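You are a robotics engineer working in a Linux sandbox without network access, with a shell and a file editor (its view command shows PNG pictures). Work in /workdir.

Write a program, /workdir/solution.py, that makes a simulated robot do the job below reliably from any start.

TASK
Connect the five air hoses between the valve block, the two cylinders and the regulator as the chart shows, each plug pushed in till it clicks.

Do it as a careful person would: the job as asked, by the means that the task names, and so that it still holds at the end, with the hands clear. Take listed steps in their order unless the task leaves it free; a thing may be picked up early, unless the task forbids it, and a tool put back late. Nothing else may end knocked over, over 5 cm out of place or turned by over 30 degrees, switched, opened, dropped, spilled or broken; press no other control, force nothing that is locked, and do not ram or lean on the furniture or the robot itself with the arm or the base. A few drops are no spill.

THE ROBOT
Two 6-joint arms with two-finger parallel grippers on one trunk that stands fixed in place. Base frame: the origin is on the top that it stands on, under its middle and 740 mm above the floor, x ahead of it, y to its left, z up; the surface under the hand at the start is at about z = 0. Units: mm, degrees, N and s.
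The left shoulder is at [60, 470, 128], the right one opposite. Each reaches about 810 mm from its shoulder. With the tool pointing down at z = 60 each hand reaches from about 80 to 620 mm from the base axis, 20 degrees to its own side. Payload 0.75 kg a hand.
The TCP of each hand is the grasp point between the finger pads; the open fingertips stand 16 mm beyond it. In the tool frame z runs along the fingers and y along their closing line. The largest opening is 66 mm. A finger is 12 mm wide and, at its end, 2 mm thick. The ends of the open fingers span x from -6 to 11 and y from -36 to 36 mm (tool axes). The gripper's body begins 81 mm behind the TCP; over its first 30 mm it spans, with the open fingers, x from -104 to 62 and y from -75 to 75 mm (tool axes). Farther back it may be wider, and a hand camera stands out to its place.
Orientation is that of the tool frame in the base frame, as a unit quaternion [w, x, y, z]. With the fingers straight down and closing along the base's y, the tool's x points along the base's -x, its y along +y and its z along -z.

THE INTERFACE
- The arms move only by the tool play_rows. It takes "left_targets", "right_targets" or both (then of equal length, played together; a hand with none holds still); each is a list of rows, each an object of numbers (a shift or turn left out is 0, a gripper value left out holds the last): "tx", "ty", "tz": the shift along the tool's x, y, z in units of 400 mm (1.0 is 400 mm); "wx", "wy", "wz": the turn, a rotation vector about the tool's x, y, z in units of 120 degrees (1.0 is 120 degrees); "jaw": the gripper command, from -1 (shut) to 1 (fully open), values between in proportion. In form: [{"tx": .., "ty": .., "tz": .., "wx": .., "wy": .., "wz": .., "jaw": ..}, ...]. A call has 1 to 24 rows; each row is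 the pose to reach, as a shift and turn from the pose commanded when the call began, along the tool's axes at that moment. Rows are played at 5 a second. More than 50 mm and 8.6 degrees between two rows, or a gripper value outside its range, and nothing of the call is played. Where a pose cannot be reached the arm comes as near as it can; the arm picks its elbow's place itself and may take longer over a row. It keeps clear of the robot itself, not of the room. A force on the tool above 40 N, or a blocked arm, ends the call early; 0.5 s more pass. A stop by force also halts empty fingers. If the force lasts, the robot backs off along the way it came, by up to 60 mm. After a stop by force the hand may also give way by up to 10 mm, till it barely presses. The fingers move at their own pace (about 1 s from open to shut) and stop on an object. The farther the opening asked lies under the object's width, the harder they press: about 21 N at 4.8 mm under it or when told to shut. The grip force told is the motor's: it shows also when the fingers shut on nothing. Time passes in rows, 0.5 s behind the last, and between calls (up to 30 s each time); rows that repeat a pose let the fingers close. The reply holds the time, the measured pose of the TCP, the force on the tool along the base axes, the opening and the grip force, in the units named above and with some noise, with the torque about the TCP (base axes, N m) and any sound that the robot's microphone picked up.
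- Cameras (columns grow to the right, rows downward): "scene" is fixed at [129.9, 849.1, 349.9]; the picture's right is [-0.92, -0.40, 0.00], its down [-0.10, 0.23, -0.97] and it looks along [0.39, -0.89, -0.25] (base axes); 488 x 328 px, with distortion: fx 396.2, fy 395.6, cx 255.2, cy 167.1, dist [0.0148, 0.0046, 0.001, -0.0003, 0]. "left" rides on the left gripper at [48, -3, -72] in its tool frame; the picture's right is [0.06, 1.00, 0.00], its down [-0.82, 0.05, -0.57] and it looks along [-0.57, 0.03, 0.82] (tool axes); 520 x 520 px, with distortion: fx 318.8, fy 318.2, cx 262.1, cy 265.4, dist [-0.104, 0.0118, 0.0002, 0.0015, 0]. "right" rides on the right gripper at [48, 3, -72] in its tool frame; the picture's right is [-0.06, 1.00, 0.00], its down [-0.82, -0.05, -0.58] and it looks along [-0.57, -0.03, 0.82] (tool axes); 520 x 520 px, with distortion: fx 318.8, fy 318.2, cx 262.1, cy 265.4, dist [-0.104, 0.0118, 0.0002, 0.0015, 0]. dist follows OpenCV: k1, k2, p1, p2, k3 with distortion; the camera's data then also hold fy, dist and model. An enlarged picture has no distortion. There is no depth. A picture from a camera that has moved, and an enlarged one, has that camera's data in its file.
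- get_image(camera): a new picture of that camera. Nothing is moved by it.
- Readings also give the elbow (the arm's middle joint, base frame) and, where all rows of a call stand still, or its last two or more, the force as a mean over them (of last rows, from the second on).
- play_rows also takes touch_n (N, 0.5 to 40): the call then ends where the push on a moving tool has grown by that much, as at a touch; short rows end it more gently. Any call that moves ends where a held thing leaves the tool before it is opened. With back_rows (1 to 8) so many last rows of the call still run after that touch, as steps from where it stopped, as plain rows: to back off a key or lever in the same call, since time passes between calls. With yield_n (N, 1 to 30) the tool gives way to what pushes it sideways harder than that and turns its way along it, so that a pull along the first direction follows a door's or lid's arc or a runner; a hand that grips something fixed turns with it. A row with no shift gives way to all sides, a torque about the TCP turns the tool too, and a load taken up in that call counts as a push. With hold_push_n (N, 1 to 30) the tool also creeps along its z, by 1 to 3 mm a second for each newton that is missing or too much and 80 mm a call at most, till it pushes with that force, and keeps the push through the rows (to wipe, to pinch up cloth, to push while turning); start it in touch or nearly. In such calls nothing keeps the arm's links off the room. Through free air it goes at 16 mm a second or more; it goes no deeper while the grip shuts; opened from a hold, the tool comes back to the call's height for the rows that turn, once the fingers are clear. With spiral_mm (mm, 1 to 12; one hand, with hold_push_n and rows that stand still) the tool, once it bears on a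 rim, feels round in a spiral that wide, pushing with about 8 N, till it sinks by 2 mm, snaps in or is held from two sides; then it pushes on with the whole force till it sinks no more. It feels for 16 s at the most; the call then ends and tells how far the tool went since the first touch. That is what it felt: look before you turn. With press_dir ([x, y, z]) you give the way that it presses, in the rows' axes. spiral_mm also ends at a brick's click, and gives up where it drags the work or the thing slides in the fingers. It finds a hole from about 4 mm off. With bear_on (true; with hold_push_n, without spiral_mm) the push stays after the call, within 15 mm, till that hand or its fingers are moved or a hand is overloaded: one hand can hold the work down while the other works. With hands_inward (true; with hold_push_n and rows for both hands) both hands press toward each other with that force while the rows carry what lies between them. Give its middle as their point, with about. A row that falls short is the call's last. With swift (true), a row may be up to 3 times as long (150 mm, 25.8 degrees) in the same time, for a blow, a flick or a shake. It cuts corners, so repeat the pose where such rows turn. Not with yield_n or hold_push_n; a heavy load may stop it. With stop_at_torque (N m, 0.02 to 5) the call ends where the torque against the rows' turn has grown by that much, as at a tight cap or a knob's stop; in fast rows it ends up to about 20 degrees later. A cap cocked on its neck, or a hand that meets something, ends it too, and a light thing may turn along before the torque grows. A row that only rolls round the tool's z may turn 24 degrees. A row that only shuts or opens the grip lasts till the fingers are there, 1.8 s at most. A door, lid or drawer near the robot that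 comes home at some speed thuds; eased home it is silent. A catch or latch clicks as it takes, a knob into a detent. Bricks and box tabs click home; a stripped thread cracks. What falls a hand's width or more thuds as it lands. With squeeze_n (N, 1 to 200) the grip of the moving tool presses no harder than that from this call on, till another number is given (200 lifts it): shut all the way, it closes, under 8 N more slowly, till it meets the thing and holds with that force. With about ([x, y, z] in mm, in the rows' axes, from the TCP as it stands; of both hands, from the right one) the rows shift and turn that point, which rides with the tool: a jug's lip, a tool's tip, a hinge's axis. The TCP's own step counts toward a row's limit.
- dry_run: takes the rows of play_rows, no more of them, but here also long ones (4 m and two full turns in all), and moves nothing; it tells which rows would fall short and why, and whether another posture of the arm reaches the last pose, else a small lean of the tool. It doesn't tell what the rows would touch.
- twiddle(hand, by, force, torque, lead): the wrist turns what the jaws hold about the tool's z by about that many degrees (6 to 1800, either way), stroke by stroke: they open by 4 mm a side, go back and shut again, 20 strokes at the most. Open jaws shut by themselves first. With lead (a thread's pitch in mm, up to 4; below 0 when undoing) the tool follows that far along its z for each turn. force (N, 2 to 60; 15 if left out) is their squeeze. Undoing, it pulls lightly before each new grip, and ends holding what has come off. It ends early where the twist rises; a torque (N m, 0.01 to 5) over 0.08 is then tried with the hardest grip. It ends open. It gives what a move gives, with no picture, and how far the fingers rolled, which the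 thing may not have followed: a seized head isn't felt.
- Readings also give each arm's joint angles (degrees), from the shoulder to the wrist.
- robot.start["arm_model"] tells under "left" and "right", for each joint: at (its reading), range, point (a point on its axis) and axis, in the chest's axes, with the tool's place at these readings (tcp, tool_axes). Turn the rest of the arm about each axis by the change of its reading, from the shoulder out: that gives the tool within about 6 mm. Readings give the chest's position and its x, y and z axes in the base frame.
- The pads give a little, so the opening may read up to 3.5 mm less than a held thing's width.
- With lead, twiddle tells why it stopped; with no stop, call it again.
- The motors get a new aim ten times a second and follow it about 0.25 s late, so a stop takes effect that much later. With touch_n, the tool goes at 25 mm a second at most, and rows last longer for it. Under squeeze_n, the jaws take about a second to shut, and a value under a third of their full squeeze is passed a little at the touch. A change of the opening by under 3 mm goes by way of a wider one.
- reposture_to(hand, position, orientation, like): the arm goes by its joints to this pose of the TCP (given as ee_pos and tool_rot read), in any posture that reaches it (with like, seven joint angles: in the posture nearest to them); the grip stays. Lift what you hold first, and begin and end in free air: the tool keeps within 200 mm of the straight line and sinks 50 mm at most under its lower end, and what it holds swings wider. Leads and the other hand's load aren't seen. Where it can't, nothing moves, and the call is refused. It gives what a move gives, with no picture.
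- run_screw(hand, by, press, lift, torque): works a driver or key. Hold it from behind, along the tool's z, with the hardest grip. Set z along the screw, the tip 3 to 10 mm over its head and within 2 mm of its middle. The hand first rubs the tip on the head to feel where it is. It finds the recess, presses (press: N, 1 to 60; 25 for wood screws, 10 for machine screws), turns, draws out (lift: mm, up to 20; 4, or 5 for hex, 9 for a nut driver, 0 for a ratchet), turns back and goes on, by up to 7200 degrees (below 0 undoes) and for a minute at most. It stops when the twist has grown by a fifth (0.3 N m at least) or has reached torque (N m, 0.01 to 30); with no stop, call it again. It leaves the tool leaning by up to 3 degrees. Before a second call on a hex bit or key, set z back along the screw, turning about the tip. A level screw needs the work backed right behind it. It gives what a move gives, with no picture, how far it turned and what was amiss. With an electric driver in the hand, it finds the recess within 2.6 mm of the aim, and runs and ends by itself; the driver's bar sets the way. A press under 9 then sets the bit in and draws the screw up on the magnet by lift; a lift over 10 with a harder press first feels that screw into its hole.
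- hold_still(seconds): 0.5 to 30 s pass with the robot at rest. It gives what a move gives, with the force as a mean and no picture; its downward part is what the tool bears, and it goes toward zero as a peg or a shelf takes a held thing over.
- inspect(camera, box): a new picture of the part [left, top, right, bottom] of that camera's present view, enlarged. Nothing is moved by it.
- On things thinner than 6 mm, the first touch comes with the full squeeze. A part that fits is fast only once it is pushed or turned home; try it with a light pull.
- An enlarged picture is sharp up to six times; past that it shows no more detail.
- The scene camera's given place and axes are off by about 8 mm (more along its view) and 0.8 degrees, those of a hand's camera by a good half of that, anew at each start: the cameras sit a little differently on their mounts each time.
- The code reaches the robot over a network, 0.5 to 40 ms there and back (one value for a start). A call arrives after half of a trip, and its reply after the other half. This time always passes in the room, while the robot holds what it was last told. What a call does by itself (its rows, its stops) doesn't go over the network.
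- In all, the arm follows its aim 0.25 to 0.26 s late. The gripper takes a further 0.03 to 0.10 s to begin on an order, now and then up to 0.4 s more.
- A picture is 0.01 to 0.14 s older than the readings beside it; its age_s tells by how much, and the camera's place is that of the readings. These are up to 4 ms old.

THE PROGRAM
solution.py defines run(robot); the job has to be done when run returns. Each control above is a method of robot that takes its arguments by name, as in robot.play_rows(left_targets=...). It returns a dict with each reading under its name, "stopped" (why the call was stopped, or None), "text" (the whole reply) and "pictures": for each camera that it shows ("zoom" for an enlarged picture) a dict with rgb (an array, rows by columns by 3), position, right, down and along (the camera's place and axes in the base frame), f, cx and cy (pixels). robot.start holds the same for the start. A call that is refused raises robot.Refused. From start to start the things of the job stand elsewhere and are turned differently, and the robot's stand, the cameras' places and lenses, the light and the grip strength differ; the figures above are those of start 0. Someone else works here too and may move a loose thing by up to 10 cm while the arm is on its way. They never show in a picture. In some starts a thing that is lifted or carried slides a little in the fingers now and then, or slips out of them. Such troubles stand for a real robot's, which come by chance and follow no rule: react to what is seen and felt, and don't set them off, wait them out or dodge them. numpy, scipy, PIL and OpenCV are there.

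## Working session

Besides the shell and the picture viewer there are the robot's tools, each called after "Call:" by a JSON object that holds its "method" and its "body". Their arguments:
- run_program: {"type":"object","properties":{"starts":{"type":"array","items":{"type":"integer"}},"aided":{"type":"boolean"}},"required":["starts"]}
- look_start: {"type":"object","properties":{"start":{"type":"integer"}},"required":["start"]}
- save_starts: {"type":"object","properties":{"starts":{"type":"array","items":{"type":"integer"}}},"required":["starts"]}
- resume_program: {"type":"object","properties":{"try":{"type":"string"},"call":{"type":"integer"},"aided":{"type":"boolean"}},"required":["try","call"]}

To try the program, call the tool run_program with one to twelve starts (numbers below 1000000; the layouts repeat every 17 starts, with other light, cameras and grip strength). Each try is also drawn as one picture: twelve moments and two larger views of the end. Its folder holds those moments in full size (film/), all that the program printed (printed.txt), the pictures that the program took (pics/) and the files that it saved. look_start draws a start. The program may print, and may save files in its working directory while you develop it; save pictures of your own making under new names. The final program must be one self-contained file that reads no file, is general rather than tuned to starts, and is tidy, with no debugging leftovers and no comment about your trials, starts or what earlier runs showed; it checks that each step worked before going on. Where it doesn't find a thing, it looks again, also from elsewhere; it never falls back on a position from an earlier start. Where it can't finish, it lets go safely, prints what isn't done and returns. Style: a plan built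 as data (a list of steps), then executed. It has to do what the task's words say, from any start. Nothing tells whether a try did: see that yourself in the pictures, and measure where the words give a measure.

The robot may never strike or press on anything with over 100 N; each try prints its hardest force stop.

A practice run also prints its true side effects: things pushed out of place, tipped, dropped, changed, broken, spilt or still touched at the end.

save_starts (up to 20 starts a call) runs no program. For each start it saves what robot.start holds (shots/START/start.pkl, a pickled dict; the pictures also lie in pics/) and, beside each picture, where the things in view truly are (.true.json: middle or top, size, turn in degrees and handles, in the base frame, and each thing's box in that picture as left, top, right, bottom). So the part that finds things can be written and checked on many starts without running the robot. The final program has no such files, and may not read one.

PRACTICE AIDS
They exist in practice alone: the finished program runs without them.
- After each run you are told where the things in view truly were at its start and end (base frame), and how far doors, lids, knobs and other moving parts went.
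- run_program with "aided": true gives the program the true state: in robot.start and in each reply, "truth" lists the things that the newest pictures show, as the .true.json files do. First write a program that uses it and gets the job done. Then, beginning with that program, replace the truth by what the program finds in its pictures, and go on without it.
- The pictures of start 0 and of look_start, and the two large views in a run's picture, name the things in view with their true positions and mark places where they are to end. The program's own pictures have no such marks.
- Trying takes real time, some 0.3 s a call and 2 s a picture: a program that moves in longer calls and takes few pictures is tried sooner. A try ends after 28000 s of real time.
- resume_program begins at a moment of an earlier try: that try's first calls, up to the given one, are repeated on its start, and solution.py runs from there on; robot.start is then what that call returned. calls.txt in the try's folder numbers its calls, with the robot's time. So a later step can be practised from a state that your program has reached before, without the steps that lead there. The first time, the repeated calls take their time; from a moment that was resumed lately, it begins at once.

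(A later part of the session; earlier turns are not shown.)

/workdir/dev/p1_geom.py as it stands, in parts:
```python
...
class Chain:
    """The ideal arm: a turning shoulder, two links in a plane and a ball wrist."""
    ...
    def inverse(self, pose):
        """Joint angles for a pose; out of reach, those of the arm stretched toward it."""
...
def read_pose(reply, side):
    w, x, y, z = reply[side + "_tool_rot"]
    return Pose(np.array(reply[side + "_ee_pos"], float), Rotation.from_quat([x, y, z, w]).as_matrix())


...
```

```bash
cd /workdir; cat dev/p2_calib.py dev/p3_arm.py dev/lib.py
```

```text
# ---------------------------------------------------------------- ports and calibration

Hole = namedtuple("Hole", "pixel width")


def find_holes(rgb):
    """The ports' holes: dark ellipses inside a ring of brass."""
    image = rgb.astype(np.float32)
    red, green, blue = image.transpose(2, 0, 1)
    brass = ((red + green) / 2 - blue > 0.33 * (image.mean(2) + 15)) & (green > 0.55 * red) & (green < 1.1 * red)
    holes = []
    for level in (30, 40, 50, 65, 85, 110):
        count, labels, stats, centres = cv2.connectedComponentsWithStats((red < level).astype(np.uint8), connectivity=4)
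        for i in range(1, count):
            x, y, w, h, area = stats[i]
            pad = int(max(3, 0.6 * max(w, h)))
            if not 8 <= area <= 20000 or area < 0.55 * w * h or max(w, h) > 3 * min(w, h):
                continue
            if min(x, y) < pad or x + w + pad > red.shape[1] or y + h + pad > red.shape[0]:
                continue
            if any(np.linalg.norm(centres[i] - hole.pixel) < hole.width for hole in holes):
                continue
            box = np.s_[y - pad:y + h + pad, x - pad:x + w + pad]
            hole = measure_hole(labels[box] == i, red[box], brass[box])
            if hole:
                holes.append(Hole(hole.pixel + [x - pad, y - pad], hole.width))
    return holes


def measure_hole(blob, red, brass):
    grid = np.dstack(np.indices(blob.shape)[::-1]).astype(float)
    offset = grid - grid[blob].mean(0)
    spread = np.cov(grid[blob].T) + np.eye(2) / 12
    radius = np.sqrt(np.einsum("...i,ij,...j", offset, np.linalg.inv(spread), offset)) / 2
    core, ring = radius < 0.6, (radius > 1.45) & (radius < 1.9)
    if ring.sum() < 5 or not core.any() or brass[ring].mean() < 0.85 or brass[core].mean() > 0.5:
        return None
    dark, light = np.median(red[core]), np.median(red[ring])
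    if (blob != (radius < 1)).sum() > 0.12 * blob.sum() + 3 or light < 1.5 * dark:
        return None
    weight = (np.clip((light - red) / (light - dark) * 2 - 0.5, 0, 1) * (radius < 1.5)).ravel()
    points = grid.reshape(-1, 2)
    spread = np.cov(points.T, aweights=weight, bias=True)
    return Hole(weight @ points / weight.sum(), 4 * np.sqrt(np.linalg.eigvalsh(spread)[1]))


def port_places(bench):
    x, y, yaw = bench
    return np.array([x, y, PORT_HEIGHT]) + np.outer(list(PORT_ROW.values()), heading(yaw + 90))


FINGER_CORNERS = np.array([[8.2, 33.3, 16.1], [8.2, -33.3, 16.1]])  # of the open fingertips, tool frame


def find_finger_corners(views):
    """Rays (slopes) to the open fingertips' near corners; the fingers stay dark in every view."""
    light = np.percentile([view.rgb.max(2) for view in views], 75, axis=0).astype(np.float32)
    view = views[0]
    mount = view.kinematics.mount
    corners = []
    for corner in FINGER_CORNERS:
        X = (corner - mount.p) @ mount.R
        u, v = (view.distorted(X[:2] / X[2]) * view.focal + view.centre).astype(int)
        left, top = max(u - 75, 0), v - 70
        patch = cv2.resize(light[top:v + 70, left:u + 75], None, fx=4, fy=4, interpolation=cv2.INTER_CUBIC)
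        dark = (patch < np.percentile(patch, [2, 70]).mean()).astype(np.uint8)
        _, labels, stats, _ = cv2.connectedComponentsWithStats(dark)
        finger = np.argwhere(labels == 1 + stats[1:, cv2.CC_STAT_AREA].argmax())[:, ::-1]
        tip = finger[(finger @ [0.7 * np.sign(corner[1]), 1.0]).argmin()]
        corners.append(view.slopes((tip + 0.5) / 4 - 0.5 + [left, top]))
    return np.array(corners)


class Calibration:
    """Fits the bench's place and both arms' errors to all sightings of holes and fingertips."""

    def __init__(self, kinematics):
        self.kinematics = kinematics
        self.bench = None
        self.sightings = {side: [] for side in kinematics}  # (joint angles, slopes, port number)
        self.fingers = {}

    def port(self, name):
        return port_places(self.bench)[list(PORT_ROW).index(name)]

    def misses(self, side, bench, error):
        """How far (mm) each sighting's ray passes from its port."""
        q, slopes, ports = (np.array(column) for column in zip(*self.sightings[side]))
        camera = self.kinematics[side].camera(q, error)
        X = np.einsum("ni,nij->nj", port_places(bench)[ports] - camera.p, camera.R)
        return X[:, :2] - slopes * X[:, 2:]

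    def fit(self, rounds=3, first_scale=5.0):
        sides = [side for side in self.kinematics if self.sightings[side]]

        def residuals(x):
            errors = x[3:].reshape(-1, 18)
            parts = [(x[:3] - self.bench) / 100, (errors / Kinematics.SPREAD).ravel()]
            for side, error in zip(sides, errors):
                parts.append(self.misses(side, x[:3], error).ravel() / 0.15)
                mount = self.kinematics[side].camera_on_tool(error)
                X = (FINGER_CORNERS - mount.p) @ mount.R
                parts.append((X[:, :2] - self.fingers[side] * X[:, 2:]).ravel() / 0.3)
            return np.concatenate(parts)

        x = np.concatenate([self.bench] + [self.kinematics[side].error for side in sides])
        x = robust_fit(residuals, x, 1e-3, rounds, len(x), first_scale)
        self.bench = x[:3]
        for side, error in zip(sides, x[3:].reshape(-1, 18)):
            self.kinematics[side].error = error

    def match(self, side, view, holes, tolerance):
        """Adds the holes of a view that lie within `tolerance` of a port; returns their names."""
        view.place()
        places, found = port_places(self.bench), []
        for hole in holes:
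            apart = places - hole_place(view, hole)
            along = apart @ unit(view.rays(hole.pixel))
            miss = np.sqrt(np.maximum(np.sum(apart ** 2, 1) - along ** 2, 0))
            miss[np.abs(along) > tolerance + 0.15 * view.depth(places)] = np.inf
            if miss.min() < tolerance:
                self.sightings[side].append((view.q, view.slopes(hole.pixel), miss.argmin()))
                found.append(list(PORT_ROW)[miss.argmin()])
        return found

    def begin(self, views):
        """Finds the bench in each hand's first views; returns the share of holes that it explains."""
        for side, own in views.items():
            self.fingers[side] = find_finger_corners(own)
        holes = {side: [find_holes(view.rgb) for view in own] for side, own in views.items()}
        benches = [self.begin_side(side, views[side], holes[side]) for side in views]
        if any(bench is None for bench in benches):
            return 0.0
        self.bench = np.mean(benches, axis=0)
        self.fit(8, 200.0)
        shares = []
        for side in views:
            good = np.linalg.norm(self.misses(side, self.bench, None), axis=1) < 1.0
            shares.append(good.sum() / sum(map(len, holes[side])))
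        return min(shares)

    def begin_side(self, side, views, holes):
        """Tries each way in which one hand's holes could be the row of ports and keeps the best."""
        self.kinematics[side].error = np.zeros(18)
        for view in views:
            view.place()
        points = np.array([hole_place(view, hole) for view, seen in zip(views, holes) for hole in seen])
        if len(points) < 12:
            return None
        row = np.array(list(PORT_ROW.values()))
        slope = np.median([(a[0] - b[0]) / (a[1] - b[1]) for a in points for b in points if a[1] > b[1] + 80] or [0])
        shifts = np.arange(points[:, 1].min() - row.max(), points[:, 1].max() - row.min(), 2.0)
        apart = np.abs(points[:, 1, None, None] - shifts[:, None] - row).min(2)
        votes = np.exp(-(apart / 12) ** 2).sum(0)
        trials = []
        for _ in range(3):
            y = shifts[votes.argmax()]
            votes[np.abs(shifts - y) < 25] = -1
            trial = Calibration({side: self.kinematics[side]})
            trial.fingers = self.fingers
            trial.kinematics[side].error = np.zeros(18)
            trial.bench = np.array([np.median(points[:, 0] - slope * (points[:, 1] - y)), y, -np.degrees(slope)])
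            trials.append((trial.settle(side, views, holes), trial.bench, trial.sightings[side],
                           trial.kinematics[side].error))
        _, bench, sightings, self.kinematics[side].error = max(trials, key=lambda trial: trial[0])
        self.sightings[side] = sightings
        return bench

    def settle(self, side, views, holes):
        """Matches and fits in turn; returns how many holes then agree."""
        for tolerance in (40.0, 12.0, 3.0):
            self.sightings[side] = []
            for view, seen in zip(views, holes):
                self.match(side, view, seen, tolerance)
            if len(self.sightings[side]) < 6:
                return 0
            self.fit(7, 8 * tolerance)
        return int(np.sum(np.linalg.norm(self.misses(side, self.bench, None), axis=1) < 0.6))


def hole_place(view, hole):
    """Where a hole is, judged by its size in the picture."""
    half = unit(np.array([1.0, 0.0])) * hole.width / 2
    width = np.linalg.norm(view.slopes(hole.pixel + half) - view.slopes(hole.pixel - half))
    return view.pose.p + view.rays(hole.pixel) * HOLE_WIDTH / width


# ---------------------------------------------------------------- moving an arm

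FULL_OPENING = 66.0


class Arm:
    """One arm, moved in true (calibrated) coordinates."""
    SAG = np.radians([0.0, 0.25, 0.15, 0.0, 0.0, 0.0])  # where the joints rest, from their aim
    FRICTION = np.radians([0.18, 0.8, 0.45, 0.2, 0.2, 0.15])  # how far they trail it

    def __init__(self, robot, side):
        self.robot, self.side, self.sign = robot, side, SIDES[side]
        self.kinematics = Kinematics(robot.start, side)
        self.chain = self.kinematics.chain
        self.jaw = 1.0
        self.take(robot.start)
        self.aim = self.q.copy()
        self.goal = self.q.copy()

    def take(self, reply):
        self.reply = reply
        self.q = self.chain.inverse(read_pose(reply, self.side))
        self.force = np.array(reply[self.side + "_force"], float)
        self.width = float(reply[self.side + "_grip_width"])

    @property
    def pose(self):
        return self.kinematics.tool(self.q)

    def send(self, aims, **options):
        """Plays joint aims as rows; returns why the robot stopped, if it did."""
        self.sounds = ""
        for first in range(0, len(aims), 24):
            here, rows = self.chain.forward(self.aim), []
            for aim in aims[first:first + 24]:
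                p, R = self.chain.forward(aim)
                values = np.r_[here.R.T @ (p - here.p) / 400, np.degrees(to_rotvec(here.R.T @ R)) / 120, self.jaw]
                rows.append(dict(zip(("tx", "ty", "tz", "wx", "wy", "wz", "jaw"), map(float, values))))
            self.take(self.robot.play_rows(**{self.side + "_targets": rows}, **options))
            self.aim = aim.copy()
            if self.reply["stopped"]:
                self.aim, self.goal = self.q - self.SAG, self.q.copy()
                return self.reply["stopped"]
        return None

    def move(self, *poses, step=30.0, rest=0, **options):
        """Goes through the poses in straight lines, leading each joint by its friction."""
        last, lead, aims = self.goal, self.aim - self.goal + self.SAG, []
        here = self.kinematics.tool(last)
        for pose in poses:
            angle = np.degrees(np.linalg.norm(to_rotvec(here.R.T @ pose.R)))
            count = int(np.ceil(max(np.linalg.norm(pose.p - here.p) / step, angle / 6.0, 0.1)))
            for i in range(count):
                q = self.kinematics.joints(blend(here, pose, (i + 1) / count))
                lead = np.clip(lead + 6 * (q - last), -self.FRICTION, self.FRICTION)
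                aims.append(q + lead - self.SAG)
                last = q
            here = pose
        self.goal = last
        return self.send(aims + aims[-1:] * rest, **options)

    def grip(self, opening, rows=1):
        self.jaw = float(np.clip(2 * opening / FULL_OPENING - 1, -1, 1))
        return self.send([self.aim] * rows)

    def look(self, box=None):
        if box is None:
            picture = self.robot.get_image(camera=self.side)["pictures"][self.side]
        else:
            picture = self.robot.inspect(camera=self.side, box=[int(v) for v in box])["pictures"]["zoom"]
        return View(picture, self.kinematics)
import glob, pickle, time, os
for _f in sorted(glob.glob('/workdir/dev/p[0-9]_*.py')):
    exec(compile(open(_f).read(), _f, 'exec'))
np.set_printoptions(suppress=True, linewidth=200, precision=2)
class Rec:
    """wraps the robot and records every call"""
    def __init__(s, robot):
        s.robot = robot; s.start = robot.start; s.Refused = robot.Refused; s.log = [('start', {}, robot.start)]; s.truth = robot.start.get('truth')
    def __getattr__(s, name):
        def call(**kw):
            r = getattr(s.robot, name)(**kw)
            s.log.append((name, kw, r))
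            if 'truth' in r: s.truth = r['truth']
            return r
        return call
    def save(s, extra=None):
        pickle.dump((s.log, extra), open('log.pkl', 'wb'))
```

```bash
cd /workdir; cat dev/e4.py dev/e5.py dev/mont.py; nproc; free -g
```

```text
import sys; sys.path.insert(0,'/workdir/dev')
from lib import *
def calib(robot):
    A={s:Arm(robot,s) for s in SIDES}
    cal=Calibration({s:a.kinematics for s,a in A.items()})
    for a in A.values(): a.move(Pose(np.array([300,a.sign*380,220.]),tool_axes(0,0)))
    views={}
    for s,a in A.items():
        views[s]=[]; g=a.sign
        for x,y,z,yaw,pitch,roll in [(340,300,130,0,15,0),(380,240,80,-25,30,-10),(360,180,150,15,5,0),(380,140,70,20,30,10),(330,90,120,0,20,25),(390,40,70,-15,30,10),(330,20,80,15,30,-5),(380,100,110,-30,25,-15)]:
            a.move(Pose(np.array([x,g*y-30,z],float),tool_axes(g*yaw,pitch,-g*roll)),rest=1); views[s].append(a.look())
        a.move(Pose(np.array([300,g*380,220.]),tool_axes(0,0)))
    t=time.time(); print('share',cal.begin(views),cal.bench,time.time()-t)
    for s in A: print(A[s].kinematics.error,len(cal.sightings[s]),np.abs(cal.misses(s,cal.bench,None)).mean())
    return A,cal
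def show(a,tag):
    g=a.kinematics.tool(a.goal); t=a.reply['text']
    extra=[l for l in t.split('\n') if not l.startswith(('left','right','chest','time'))]
    print(tag,a.reply['time_s'],'at',a.pose.p.round(1),'err',(a.pose.p-g.p).round(1),np.degrees(to_rotvec(a.pose.R@g.R.T)).round(1),'F',a.force,'w',a.width,a.reply[a.side+'_finger_force'],extra)
def plugs(robot,col): return [t for t in robot.truth if t['name']==col+' hose plug']
def run(robot):
    robot=Rec(robot)
    try: body(robot)
    finally: robot.save((ERR,))
ERR={}
def body(robot):
    A,cal=calib(robot); a=A['left']
    ERR.update({s:A[s].kinematics.error for s in A},bench=cal.bench)
    t=sorted([t for t in robot.start['truth'] if t['name']=='yellow hose plug'],key=lambda t:-t['centre'][1])[0]
    c=np.array(t['centre']); yaw=t['yaw']+90; d=heading(yaw); print(t)
    a.move(Pose(c+[0,0,50],tool_axes(yaw,-30)),rest=1); show(a,'top'); a.look(); a.look([160,160,360,360])
    R=tool_axes(yaw,30)
    g=c-d*5; g[2]=19
    a.move(Pose(g+[0,0,40],R),rest=1); show(a,'hover'); a.look()
    a.grip(28); a.move(Pose(g+[0,0,15],R),step=10); show(a,'low'); a.look()
    a.move(Pose(g,R),step=5); show(a,'down'); a.look()
    a.grip(0,2); show(a,'shut'); a.look()
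    a.move(Pose(g+[0,0,45],R),step=15,rest=1); show(a,'lift'); v=a.look(); print(plugs(robot,'yellow')); a.look([180,160,340,320])
    P=cal.port('F2'); R=tool_axes(0,30)
    for s in (80,55,45,38,33,28,23,18,13,8):
        a.move(Pose(P+[-s,0,10.5],R),step=20 if s==80 else 3,rest=1); show(a,f'stand {s}'); a.look([180,170,340,330]); print(plugs(robot,'yellow')[0])
    a.grip(28); show(a,'open')
    a.move(Pose(P+[-50,0,80],R),step=15,rest=1); show(a,'up'); a.look()
import sys; sys.path.insert(0,'/workdir/dev')
from lib import *
def show(a,tag):
    g=a.kinematics.tool(a.goal); t=a.reply['text']
    extra=[l for l in t.split('\n') if not l.startswith(('left','right','chest','time'))]
    F=np.array(a.reply.get(a.side+'_mean force',a.force))
    print(tag,a.reply['time_s'],'at',a.pose.p.round(1),'err',(a.pose.p-g.p).round(1),np.degrees(to_rotvec(a.pose.R@g.R.T)).round(1),'F',F.round(1),'w',a.width,extra,[k for k in a.reply if not k.startswith(('left','right','chest','time','text','truth','pictures','stopped'))])
def plugs(robot,col): return [t for t in robot.truth if t['name']==col+' hose plug']
def near(robot,col,p):
    t=min(plugs(robot,col),key=lambda t:np.linalg.norm(np.array(t['centre'])-p)); return t
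def run(robot):
    robot=Rec(robot)
    try: body(robot)
    finally: robot.save((ERR,))
ERR=pickle.load(open('/workdir/runs/006_start1/log.pkl','rb'))[1][0]
K=np.array([300,300,300,60,100,40.])
def pick(robot,a,col,p):
    a.move(Pose(np.array([p[0]-40,p[1],120.]),tool_axes(0,15)),rest=1); a.look()
    t=near(robot,col,p); c=np.array(t['centre']); yaw=t['yaw']+90; d=heading(yaw)
    R=tool_axes(yaw,30); g=c-d*5; g[2]=19
    a.move(Pose(g+[0,0,40],R)); a.grip(28); a.move(Pose(g,R),step=8); a.grip(0,2); show(a,'shut')
    a.move(Pose(g+[0,0,45],R),step=15)
def body(robot):
    A={s:Arm(robot,s) for s in SIDES}
    for s in A: A[s].kinematics.error=ERR[s]
    cal=Calibration({}); cal.bench=ERR['bench']
    A['right'].move(Pose(np.array([300,-380,220.]),tool_axes(0,0))); a=A['left']
    def state(col):
        a.look([180,170,340,330]); t=near(robot,col,a.pose.p); print('    ',t['centre'],t['yaw'],t['tilt'],t['foot_top_z'])
    for col,p,port,method in [('yellow',[391,148,9],'F2','wrench'),('yellow',[407,62,9],'1','hold'),('red',[477,341,9],'F1','spiral')]:
        pick(robot,a,col,np.array(p)); P=cal.port(port); R=tool_axes(0,30,-10 if port=='1' else 0); off=R@tool_axes(0,30).T@np.array([0,0,10.5])
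        a.move(Pose(P+[-70,0,0]+off,R)); a.move(Pose(P+[-35,0,0]+off,R),step=6); state(col)
        a.move(Pose(P+[-22,0,0]+off,R),step=3); show(a,'in'); state(col)
        if method=='wrench':
            a.goal=a.kinematics.joints(Pose(P+[-17,0,0]+off,R)); base=a.aim+a.goal-a.kinematics.joints(Pose(P+[-22,0,0]+off,R))
            J=a.chain.jacobian(a.goal)
            def push(F,M=(0,0,0)):
                F=np.array(F,float); w=np.r_[F/1000,np.cross(-off,F)/1000+M]
                a.send([base+J.T@w/K]*3); show(a,f'push {F}')
            for F in (5,10,15,20,25,30):
                push([F,0,0]); state(col)
            for F in ([0,0,0],[-8,0,0],[-15,0,0],[0,0,0],[0,8,0],[0,-8,0],[0,0,8],[0,0,-8],[0,0,0]): push(F)
            state(col)
        else:
            kw=dict(hold_push_n=20,press_dir=list(a.chain.forward(a.aim).R.T@[1.,0,0]))
            if method=='spiral': kw['spiral_mm']=3
            a.send([a.aim]*20,**kw); show(a,method); state(col)
            a.send([a.aim]*2); show(a,'after'); state(col)
        a.grip(28); show(a,'open')
        a.move(Pose(P+[-50,0,80],R),step=15,rest=1); show(a,'up'); state(col)
import sys, cv2, numpy as np
# usage: mont.py out cols scale rot files...
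out, cols, sc, rot = sys.argv[1], int(sys.argv[2]), float(sys.argv[3]), int(sys.argv[4])
ims=[]
for f in sys.argv[5:]:
    im=cv2.imread(f)
    if rot and 'scene' not in f: im=np.rot90(im,2).copy()
    h,w=im.shape[:2]
    k=520*sc/max(h,w)
    im=cv2.resize(im,None,fx=k,fy=k,interpolation=cv2.INTER_AREA if k<1 else cv2.INTER_CUBIC)
    S=int(round(520*sc)); c=np.zeros((S,S,3),np.uint8); c[:im.shape[0],:im.shape[1]]=im[:S,:S]
    cv2.putText(c,f.split('/')[-1][:-4],(3,14),0,0.5,(255,0,255),1)
    ims.append(c)
while len(ims)%cols: ims.append(np.zeros_like(ims[0]))
cv2.imwrite(out,np.vstack([np.hstack(ims[i:i+cols]) for i in range(0,len(ims),cols)]))
2
               total        used        free      shared  buff/cache   available
Mem:               3           0           3           0           0           3
Swap:              0           0           0
```

```bash
cd /workdir; python3 - <<'E'
import pickle,json,glob,numpy as np
for s in range(17):
    st=pickle.load(open(f'shots/{s}/start.pkl','rb'))
    T={}
    for f in glob.glob(f'shots/{s}/pics/*.true.json'):
        j=json.load(open(f))
        L=j if isinstance(j,list) else j.get('things',j)
        for t in L:
            T[(t['name'],tuple(t.get('centre',[])))]=t
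    ch=[t for t in T.values() if 'chart' in t['name']]
    print(s,[ (t['centre'],t['yaw']) for t in ch], np.round(st['left_ee_pos']),np.round(st['right_ee_pos']))
    for t in sorted(T.values(),key=lambda t:-t['centre'][1]):
        if 'plug' in t['name']: print('    ',t['name'][:6],t['centre'],round((t['yaw']+90+180)%360-180),t['tilt'])
E
```

```text
0 [([676.0, 109.0, 197.0], -94.0)] [319. 151. 265.] [ 314. -161.  265.]
     red ho [485.0, 343.0, 9.0] -29 90
     red ho [445.0, 270.0, 9.0] -29 90
     yellow [373.0, 138.0, 9.0] 31 90
     yellow [415.0, 66.0, 9.0] 31 90
     black  [484.0, 50.0, 8.0] 0 90
     black  [484.0, -34.0, 9.0] 1 90
     green  [355.0, -44.0, 8.0] 12 90
     green  [351.0, -122.0, 9.0] 16 90
     blue h [373.0, -187.0, 9.0] -16 87
     blue h [369.0, -264.0, 9.0] -11 90
1 [([710.0, 34.0, 197.0], -89.0)] [331. 122. 265.] [ 322. -144.  266.]
     red ho [477.0, 341.0, 9.0] -18 90
     red ho [451.0, 261.0, 9.0] -18 90
     yellow [391.0, 148.0, 9.0] 5 90
     yellow [398.0, 64.0, 9.0] 5 90
     black  [451.0, -13.0, 9.0] 0 90
     black  [452.0, -97.0, 9.0] 0 90
     green  [311.0, -102.0, 9.0] 34 90
     green  [358.0, -171.0, 9.0] 34 90
     blue h [446.0, -287.0, 9.0] -7 90
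     blue h [436.0, -370.0, 9.0] -7 90
2 [([692.0, 43.0, 197.0], -97.0)] [338. 101. 264.] [ 309. -171.  308.]
     red ho [464.0, 250.0, 9.0] -8 90
     red ho [452.0, 167.0, 9.0] -8 90
     yellow [382.0, 8.0, 9.0] -1 90
     black  [458.0, -48.0, 8.0] 9 90
     yellow [380.0, -79.0, 9.0] -1 90
     black  [478.0, -132.0, 8.0] 5 90
     green  [429.0, -182.0, 9.0] 14 90
     green  [450.0, -264.0, 9.0] 14 90
     blue h [425.0, -353.0, 9.0] 16 90
     blue h [448.0, -434.0, 9.0] 16 90
3 [([709.0, 39.0, 197.0], -90.0)] [340.  94. 265.] [ 296. -192.  266.]
     red ho [293.0, 148.0, 9.0] 26 90
     yellow [447.0, 113.0, 9.0] -31 90
     red ho [330.0, 72.0, 9.0] 26 90
     yellow [404.0, 41.0, 9.0] -31 90
     green  [313.0, -91.0, 9.0] -4 90
     black  [434.0, -94.0, 9.0] 21 90
     black  [464.0, -173.0, 9.0] 21 90
     green  [307.0, -175.0, 9.0] -5 87
     blue h [400.0, -339.0, 9.0] 2 90
     blue h [402.0, -423.0, 9.0] 2 90
4 [([696.0, 40.0, 197.0], -85.0)] [328. 131. 265.] [ 328. -128.  265.]
     red ho [376.0, 291.0, 9.0] 33 90
     red ho [431.0, 239.0, 9.0] 42 86
     yellow [452.0, 156.0, 8.0] -11 90
     yellow [427.0, 85.0, 8.0] -7 90
     black  [480.0, 28.0, 9.0] -15 90
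     green  [326.0, -35.0, 9.0] 21 90
     black  [458.0, -53.0, 9.0] -15 90
     green  [356.0, -114.0, 9.0] 21 90
     blue h [442.0, -220.0, 9.0] 32 90
     blue h [486.0, -291.0, 9.0] 32 90
5 [([698.0, 64.0, 197.0], -89.0)] [338. 102. 264.] [ 308. -172.  266.]
     red ho [440.0, 324.0, 9.0] -15 90
     red ho [418.0, 243.0, 9.0] -15 90
     yellow [440.0, 159.0, 9.0] -34 90
     yellow [393.0, 89.0, 9.0] -34 90
     black  [446.0, -60.0, 9.0] 30 90
     green  [368.0, -119.0, 9.0] -23 90
     black  [487.0, -134.0, 9.0] 30 90
     green  [335.0, -196.0, 9.0] -23 90
     blue h [445.0, -272.0, 9.0] -3 90
     blue h [441.0, -356.0, 9.0] -3 90
6 [([708.0, 47.0, 197.0], -88.0)] [315. 159. 265.] [ 330. -125.  265.]
     red ho [421.0, 326.0, 9.0] 22 90
     red ho [453.0, 248.0, 9.0] 22 90
     yellow [371.0, 142.0, 9.0] 5 90
     yellow [379.0, 58.0, 9.0] 5 90
     black  [480.0, -28.0, 9.0] 10 90
     green  [402.0, -99.0, 9.0] 10 89
     black  [494.0, -111.0, 9.0] 10 90
     green  [415.0, -182.0, 8.0] 8 90
     blue h [400.0, -304.0, 9.0] 22 90
     blue h [432.0, -382.0, 9.0] 22 90
7 [([698.0, 13.0, 197.0], -87.0)] [261. 125. 308.] [ 321. -145.  265.]
     yellow [464.0, 252.0, 8.0] -2 90
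     red ho [428.0, 209.0, 9.0] 2 90
     yellow [457.0, 168.0, 9.0] -2 90
     red ho [433.0, 126.0, 9.0] 3 90
     black  [460.0, -14.0, 9.0] 14 90
     green  [363.0, -97.0, 9.0] 10 87
     black  [473.0, -97.0, 9.0] 15 90
     green  [365.0, -200.0, 9.0] 1 90
     blue h [383.0, -261.0, 9.0] 20 90
     blue h [412.0, -339.0, 9.0] 20 90
8 [([715.0, -53.0, 197.0], -89.0)] [327. 132. 265.] [ 325. -136.  265.]
     red ho [428.0, 286.0, 9.0] 3 90
     red ho [433.0, 202.0, 9.0] 3 90
     yellow [416.0, 154.0, 9.0] 3 90
     yellow [412.0, 84.0, 9.0] 11 90
     black  [416.0, -5.0, 8.0] -23 90
     black  [410.0, -45.0, 8.0] -8 90
     green  [307.0, -101.0, 9.0] 37 89
     green  [370.0, -182.0, 9.0] 30 88
     blue h [353.0, -299.0, 9.0] -39 90
     blue h [313.0, -344.0, 9.0] -29 90
9 [([703.0, 70.0, 197.0], -90.0)] [265. 115. 291.] [ 332. -120.  265.]
     red ho [390.0, 301.0, 9.0] 29 90
     red ho [423.0, 222.0, 9.0] 28 88
     yellow [439.0, 142.0, 8.0] -8 90
     black  [477.0, 99.0, 9.0] 16 87
     yellow [448.0, 60.0, 9.0] -5 91
     black  [502.0, 16.0, 9.0] 17 90
     green  [450.0, -121.0, 9.0] 2 90
     green  [461.0, -205.0, 9.0] 6 90
     blue h [360.0, -213.0, 14.0] -29 91
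     blue h [362.0, -239.0, 9.0] -8 90
10 [([654.0, 11.0, 197.0], -93.0)] [396. 470. 260.] [ 376. -307.  266.]
     red ho [419.0, 188.0, 9.0] -2 90
     red ho [415.0, 105.0, 9.0] -2 90
     yellow [337.0, 61.0, 9.0] 14 90
     yellow [354.0, -15.0, 9.0] 14 90
     black  [335.0, -76.0, 9.0] -21 86
     black  [313.0, -145.0, 9.0] -18 90
     green  [330.0, -224.0, 9.0] -19 90
     green  [302.0, -303.0, 9.0] -19 90
     blue h [426.0, -327.0, 9.0] -11 90
     blue h [411.0, -409.0, 9.0] -11 90
11 [([689.0, 54.0, 197.0], -93.0)] [284.  51. 264.] [ 278. -217.  298.]
     red ho [399.0, 285.0, 9.0] 1 90
     red ho [401.0, 201.0, 9.0] 1 90
     yellow [379.0, 113.0, 9.0] 25 90
     yellow [415.0, 37.0, 9.0] 25 90
     black  [474.0, -78.0, 8.0] 6 90
     black  [482.0, -161.0, 9.0] 5 90
     green  [415.0, -180.0, 9.0] -30 90
     green  [372.0, -252.0, 9.0] -30 90
     blue h [438.0, -349.0, 9.0] -14 90
     blue h [418.0, -430.0, 9.0] -14 90
12 [([704.0, 100.0, 197.0], -87.0)] [337. 103. 264.] [ 307. -174.  265.]
     red ho [364.0, 309.0, 9.0] 21 90
     red ho [393.0, 230.0, 9.0] 21 90
     yellow [404.0, 166.0, 9.0] 3 90
     yellow [408.0, 82.0, 9.0] 3 90
     black  [482.0, 11.0, 9.0] -12 90
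     black  [464.0, -71.0, 9.0] -12 90
     green  [366.0, -105.0, 9.0] -27 90
     green  [328.0, -180.0, 9.0] -27 90
     blue h [436.0, -284.0, 9.0] -5 90
     blue h [429.0, -368.0, 9.0] -5 90
13 [] [397. 470. 287.] [ 386. -390.  292.]
     red ho [386.0, 197.0, 9.0] -23 90
     red ho [353.0, 120.0, 9.0] -23 90
     black  [421.0, 6.0, 9.0] -6 90
     yellow [327.0, -25.0, 9.0] 4 89
     black  [413.0, -78.0, 9.0] -5 90
     yellow [335.0, -112.0, 8.0] 2 90
     green  [234.0, -136.0, 8.0] 12 90
     green  [241.0, -242.0, 9.0] 7 91
     blue h [293.0, -258.0, 9.0] -2 86
     blue h [304.0, -331.0, 9.0] 0 90
14 [([634.0, 9.0, 197.0], -87.0)] [282.  61. 264.] [ 289. -204.  298.]
     red ho [382.0, 282.0, 9.0] -28 90
     red ho [344.0, 208.0, 9.0] -28 90
     black  [389.0, 54.0, 9.0] 16 90
     black  [421.0, -24.0, 9.0] 17 90
     yellow [306.0, -28.0, 9.0] 5 87
     yellow [323.0, -73.0, 9.0] 17 90
     green  [409.0, -163.0, 9.0] -23 90
     blue h [253.0, -199.0, 9.0] -7 90
     green  [376.0, -240.0, 9.0] -23 90
     blue h [242.0, -282.0, 9.0] -7 90
15 [([692.0, 5.0, 197.0], -91.0)] [333. 116. 265.] [ 322. -144.  266.]
     red ho [433.0, 295.0, 9.0] 13 90
     red ho [463.0, 216.0, 9.0] 17 90
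     yellow [435.0, 135.0, 9.0] -54 86
     yellow [399.0, 86.0, 9.0] -48 89
     green  [403.0, -24.0, 9.0] -5 90
     black  [501.0, -91.0, 9.0] -29 90
     green  [395.0, -107.0, 9.0] -5 90
     black  [460.0, -164.0, 8.0] -29 90
     blue h [368.0, -261.0, 9.0] 2 90
     blue h [371.0, -345.0, 9.0] 2 90
16 [([691.0, -11.0, 197.0], -87.0)] [286.  35. 264.] [ 328. -260.  266.]
     red ho [413.0, 243.0, 8.0] 31 90
     red ho [457.0, 184.0, 8.0] 34 90
     yellow [404.0, 48.0, 9.0] -22 86
     yellow [376.0, -24.0, 9.0] -21 90
     black  [461.0, -116.0, 9.0] 1 90
     black  [463.0, -200.0, 9.0] 1 90
     green  [483.0, -244.0, 9.0] 12 90
     green  [500.0, -327.0, 9.0] 12 90
     blue h [324.0, -335.0, 9.0] -21 87
     blue h [294.0, -414.0, 9.0] -21 90
```

View /workdir/start0/pics/000_scene.png

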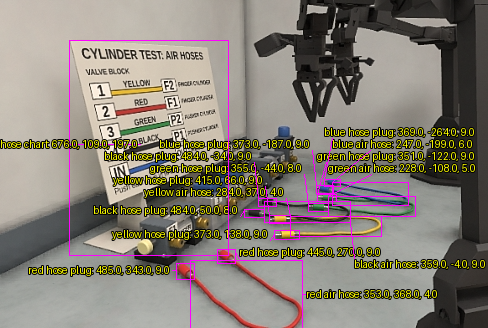

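```bash
cd /workdir; ls runs/006_start1/pics | head -50; python3 dev/mont.py v/m.png 3 1 1 $(ls runs/006_start1/pics/*.png | sed -n '4,9p')
```

```text
000_left.json
000_left.png
000_right.json
000_right.png
000_scene.json
000_scene.png
005_left.json
005_left.png
007_left.json
007_left.png
009_left.json
009_left.png
012_left.json
012_left.png
014_left.json
014_left.png
016_left.json
016_left.png
019_left.json
019_left.png
021_left.json
021_left.png
025_right.json
025_right.png
027_right.json
027_right.png
030_right.json
030_right.png
032_right.json
032_right.png
034_right.json
034_right.png
037_right.json
037_right.png
039_right.json
039_right.png
041_right.json
041_right.png
046_left.json
046_left.png
047_zoom.json
047_zoom.png
049_left.json
049_left.png
053_left.json
053_left.png
055_left.json
055_left.png
057_left.json
057_left.png
```

View /workdir/v/m.png

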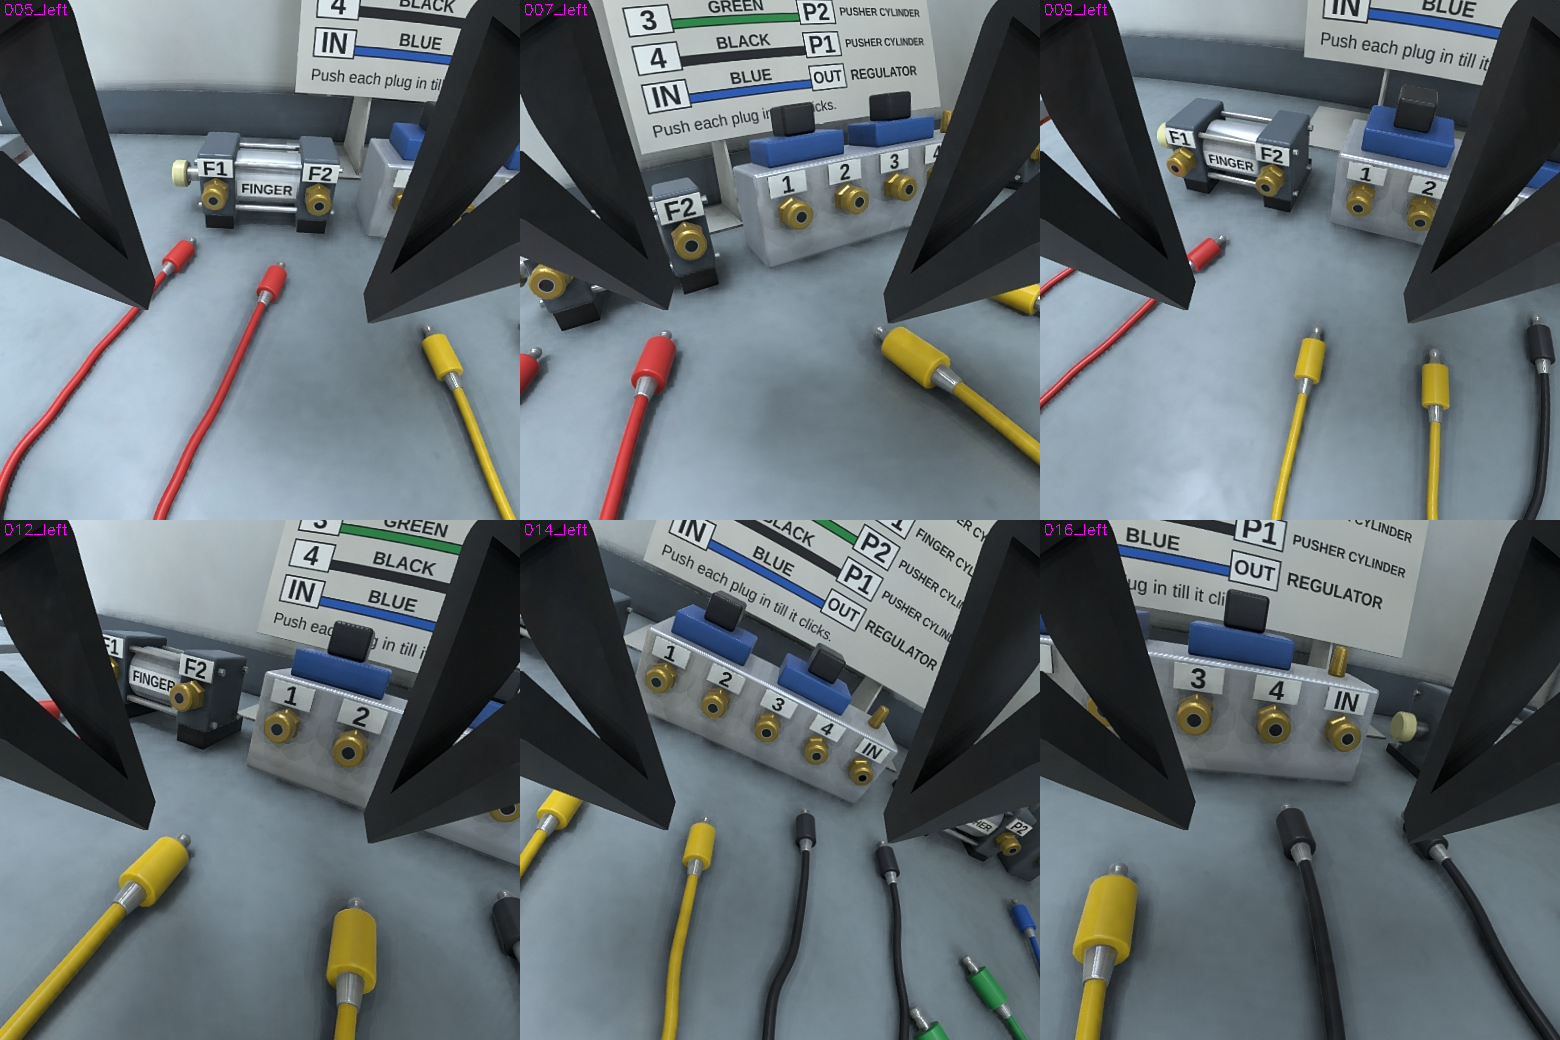

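```bash
cd /workdir; df -h . | tail -1; python3 - <<'E'
import pickle,json,glob,numpy as np,sys
sys.path.insert(0,'dev')
from lib import *
log,extra=pickle.load(open('runs/007_start1/log.pkl','rb'))
st=log[0][2]
print({k:v for k,v in st['arm_model']['left'].items() if k in('at','range')})
ch=Chain(st,'left'); print(np.degrees(ch.inverse(read_pose(st,'left'))), st['left_joint angles'])
for i,(n,k,r) in enumerate(log):
    if n=='inspect': p=r['pictures']['zoom']; print(i,k,p['rgb'].shape,p['f'],p['cx'],p['cy']); break
print([ (i,r['stopped']) for i,(n,k,r) in enumerate(log) if r.get('stopped')])
print(log[3][2]['text'])
E
ls runs/007_start1/pics | head -12; ls runs/004_start2/pics/*right.png | tr '\n' ' '; python3 dev/mont.py v/m.png 3 1 1 runs/006_start1/pics/02[57]_right.png runs/006_start1/pics/05[79]_left.png $(ls runs/006_start1/pics/*zoom.png | sed -n '2p;4p')
```

```text
/dev/vda        252G  1.9G   80G   3% /
{'at': [52.15, 18.65, 0.0, 57.61, -0.13, 104.62, 51.89], 'range': [[-175.0, 175.0], [-104.0, 70.0], [0.0, 0.0], [2.0, 178.0], [-175.0, 175.0], [-105.0, 126.0], [-175.0, 175.0]]}
[-52.2   29.86  46.41   0.23 104.57 -51.91] [52.2, 18.6, 0.0, 57.6, -0.1, 104.6, 51.9]
11 {'camera': 'left', 'box': [180, 170, 340, 330]} (520, 520, 3) 1018.7 267.2 310.7
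[(51, 'stopped in row 20 (left hand): the force on the tool passed its limit at 40 N (the readings are from after the stop); the commanded pose is now the measured one')]
taken
000_left.json
000_left.png
000_right.json
000_right.png
000_scene.json
000_scene.png
003_left.json
003_left.png
013_zoom.json
013_zoom.png
015_zoom.json
015_zoom.png
runs/004_start2/pics/000_right.png runs/004_start2/pics/087_right.png runs/004_start2/pics/089_right.png runs/004_start2/pics/091_right.png runs/004_start2/pics/094_right.png runs/004_start2/pics/096_right.png runs/004_start2/pics/098_right.png runs/004_start2/pics/101_right.png runs/004_start2/pics/103_right.png runs/004_start2/pics/105_right.png runs/004_start2/pics/108_right.png runs/004_start2/pics/110_right.png runs/004_start2/pics/112_right.png runs/004_start2/pics/114_right.png runs/004_start2/pics/117_right.png runs/004_start2/pics/119_right.png runs/004_start2/pics/121_right.png runs/004_start2/pics/123_right.png runs/004_start2/pics/126_right.png runs/004_start2/pics/128_right.png runs/004_start2/pics/130_right.png runs/004_start2/pics/132_right.png runs/004_start2/pics/135_right.png runs/004_start2/pics/137_right.png runs/004_start2/pics/139_right.png runs/004_start2/pics/141_right.png runs/004_start2/pics/144_right.png runs/004_start2/pics/146_right.png runs/004_start2/pics/148_right.png runs/004_start2/pics/150_right.png runs/004_start2/pics/153_right.png runs/004_start2/pics/156_right.png runs/004_start2/pics/159_right.png runs/004_start2/pics/161_right.png runs/004_start2/pics/163_right.png 
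```

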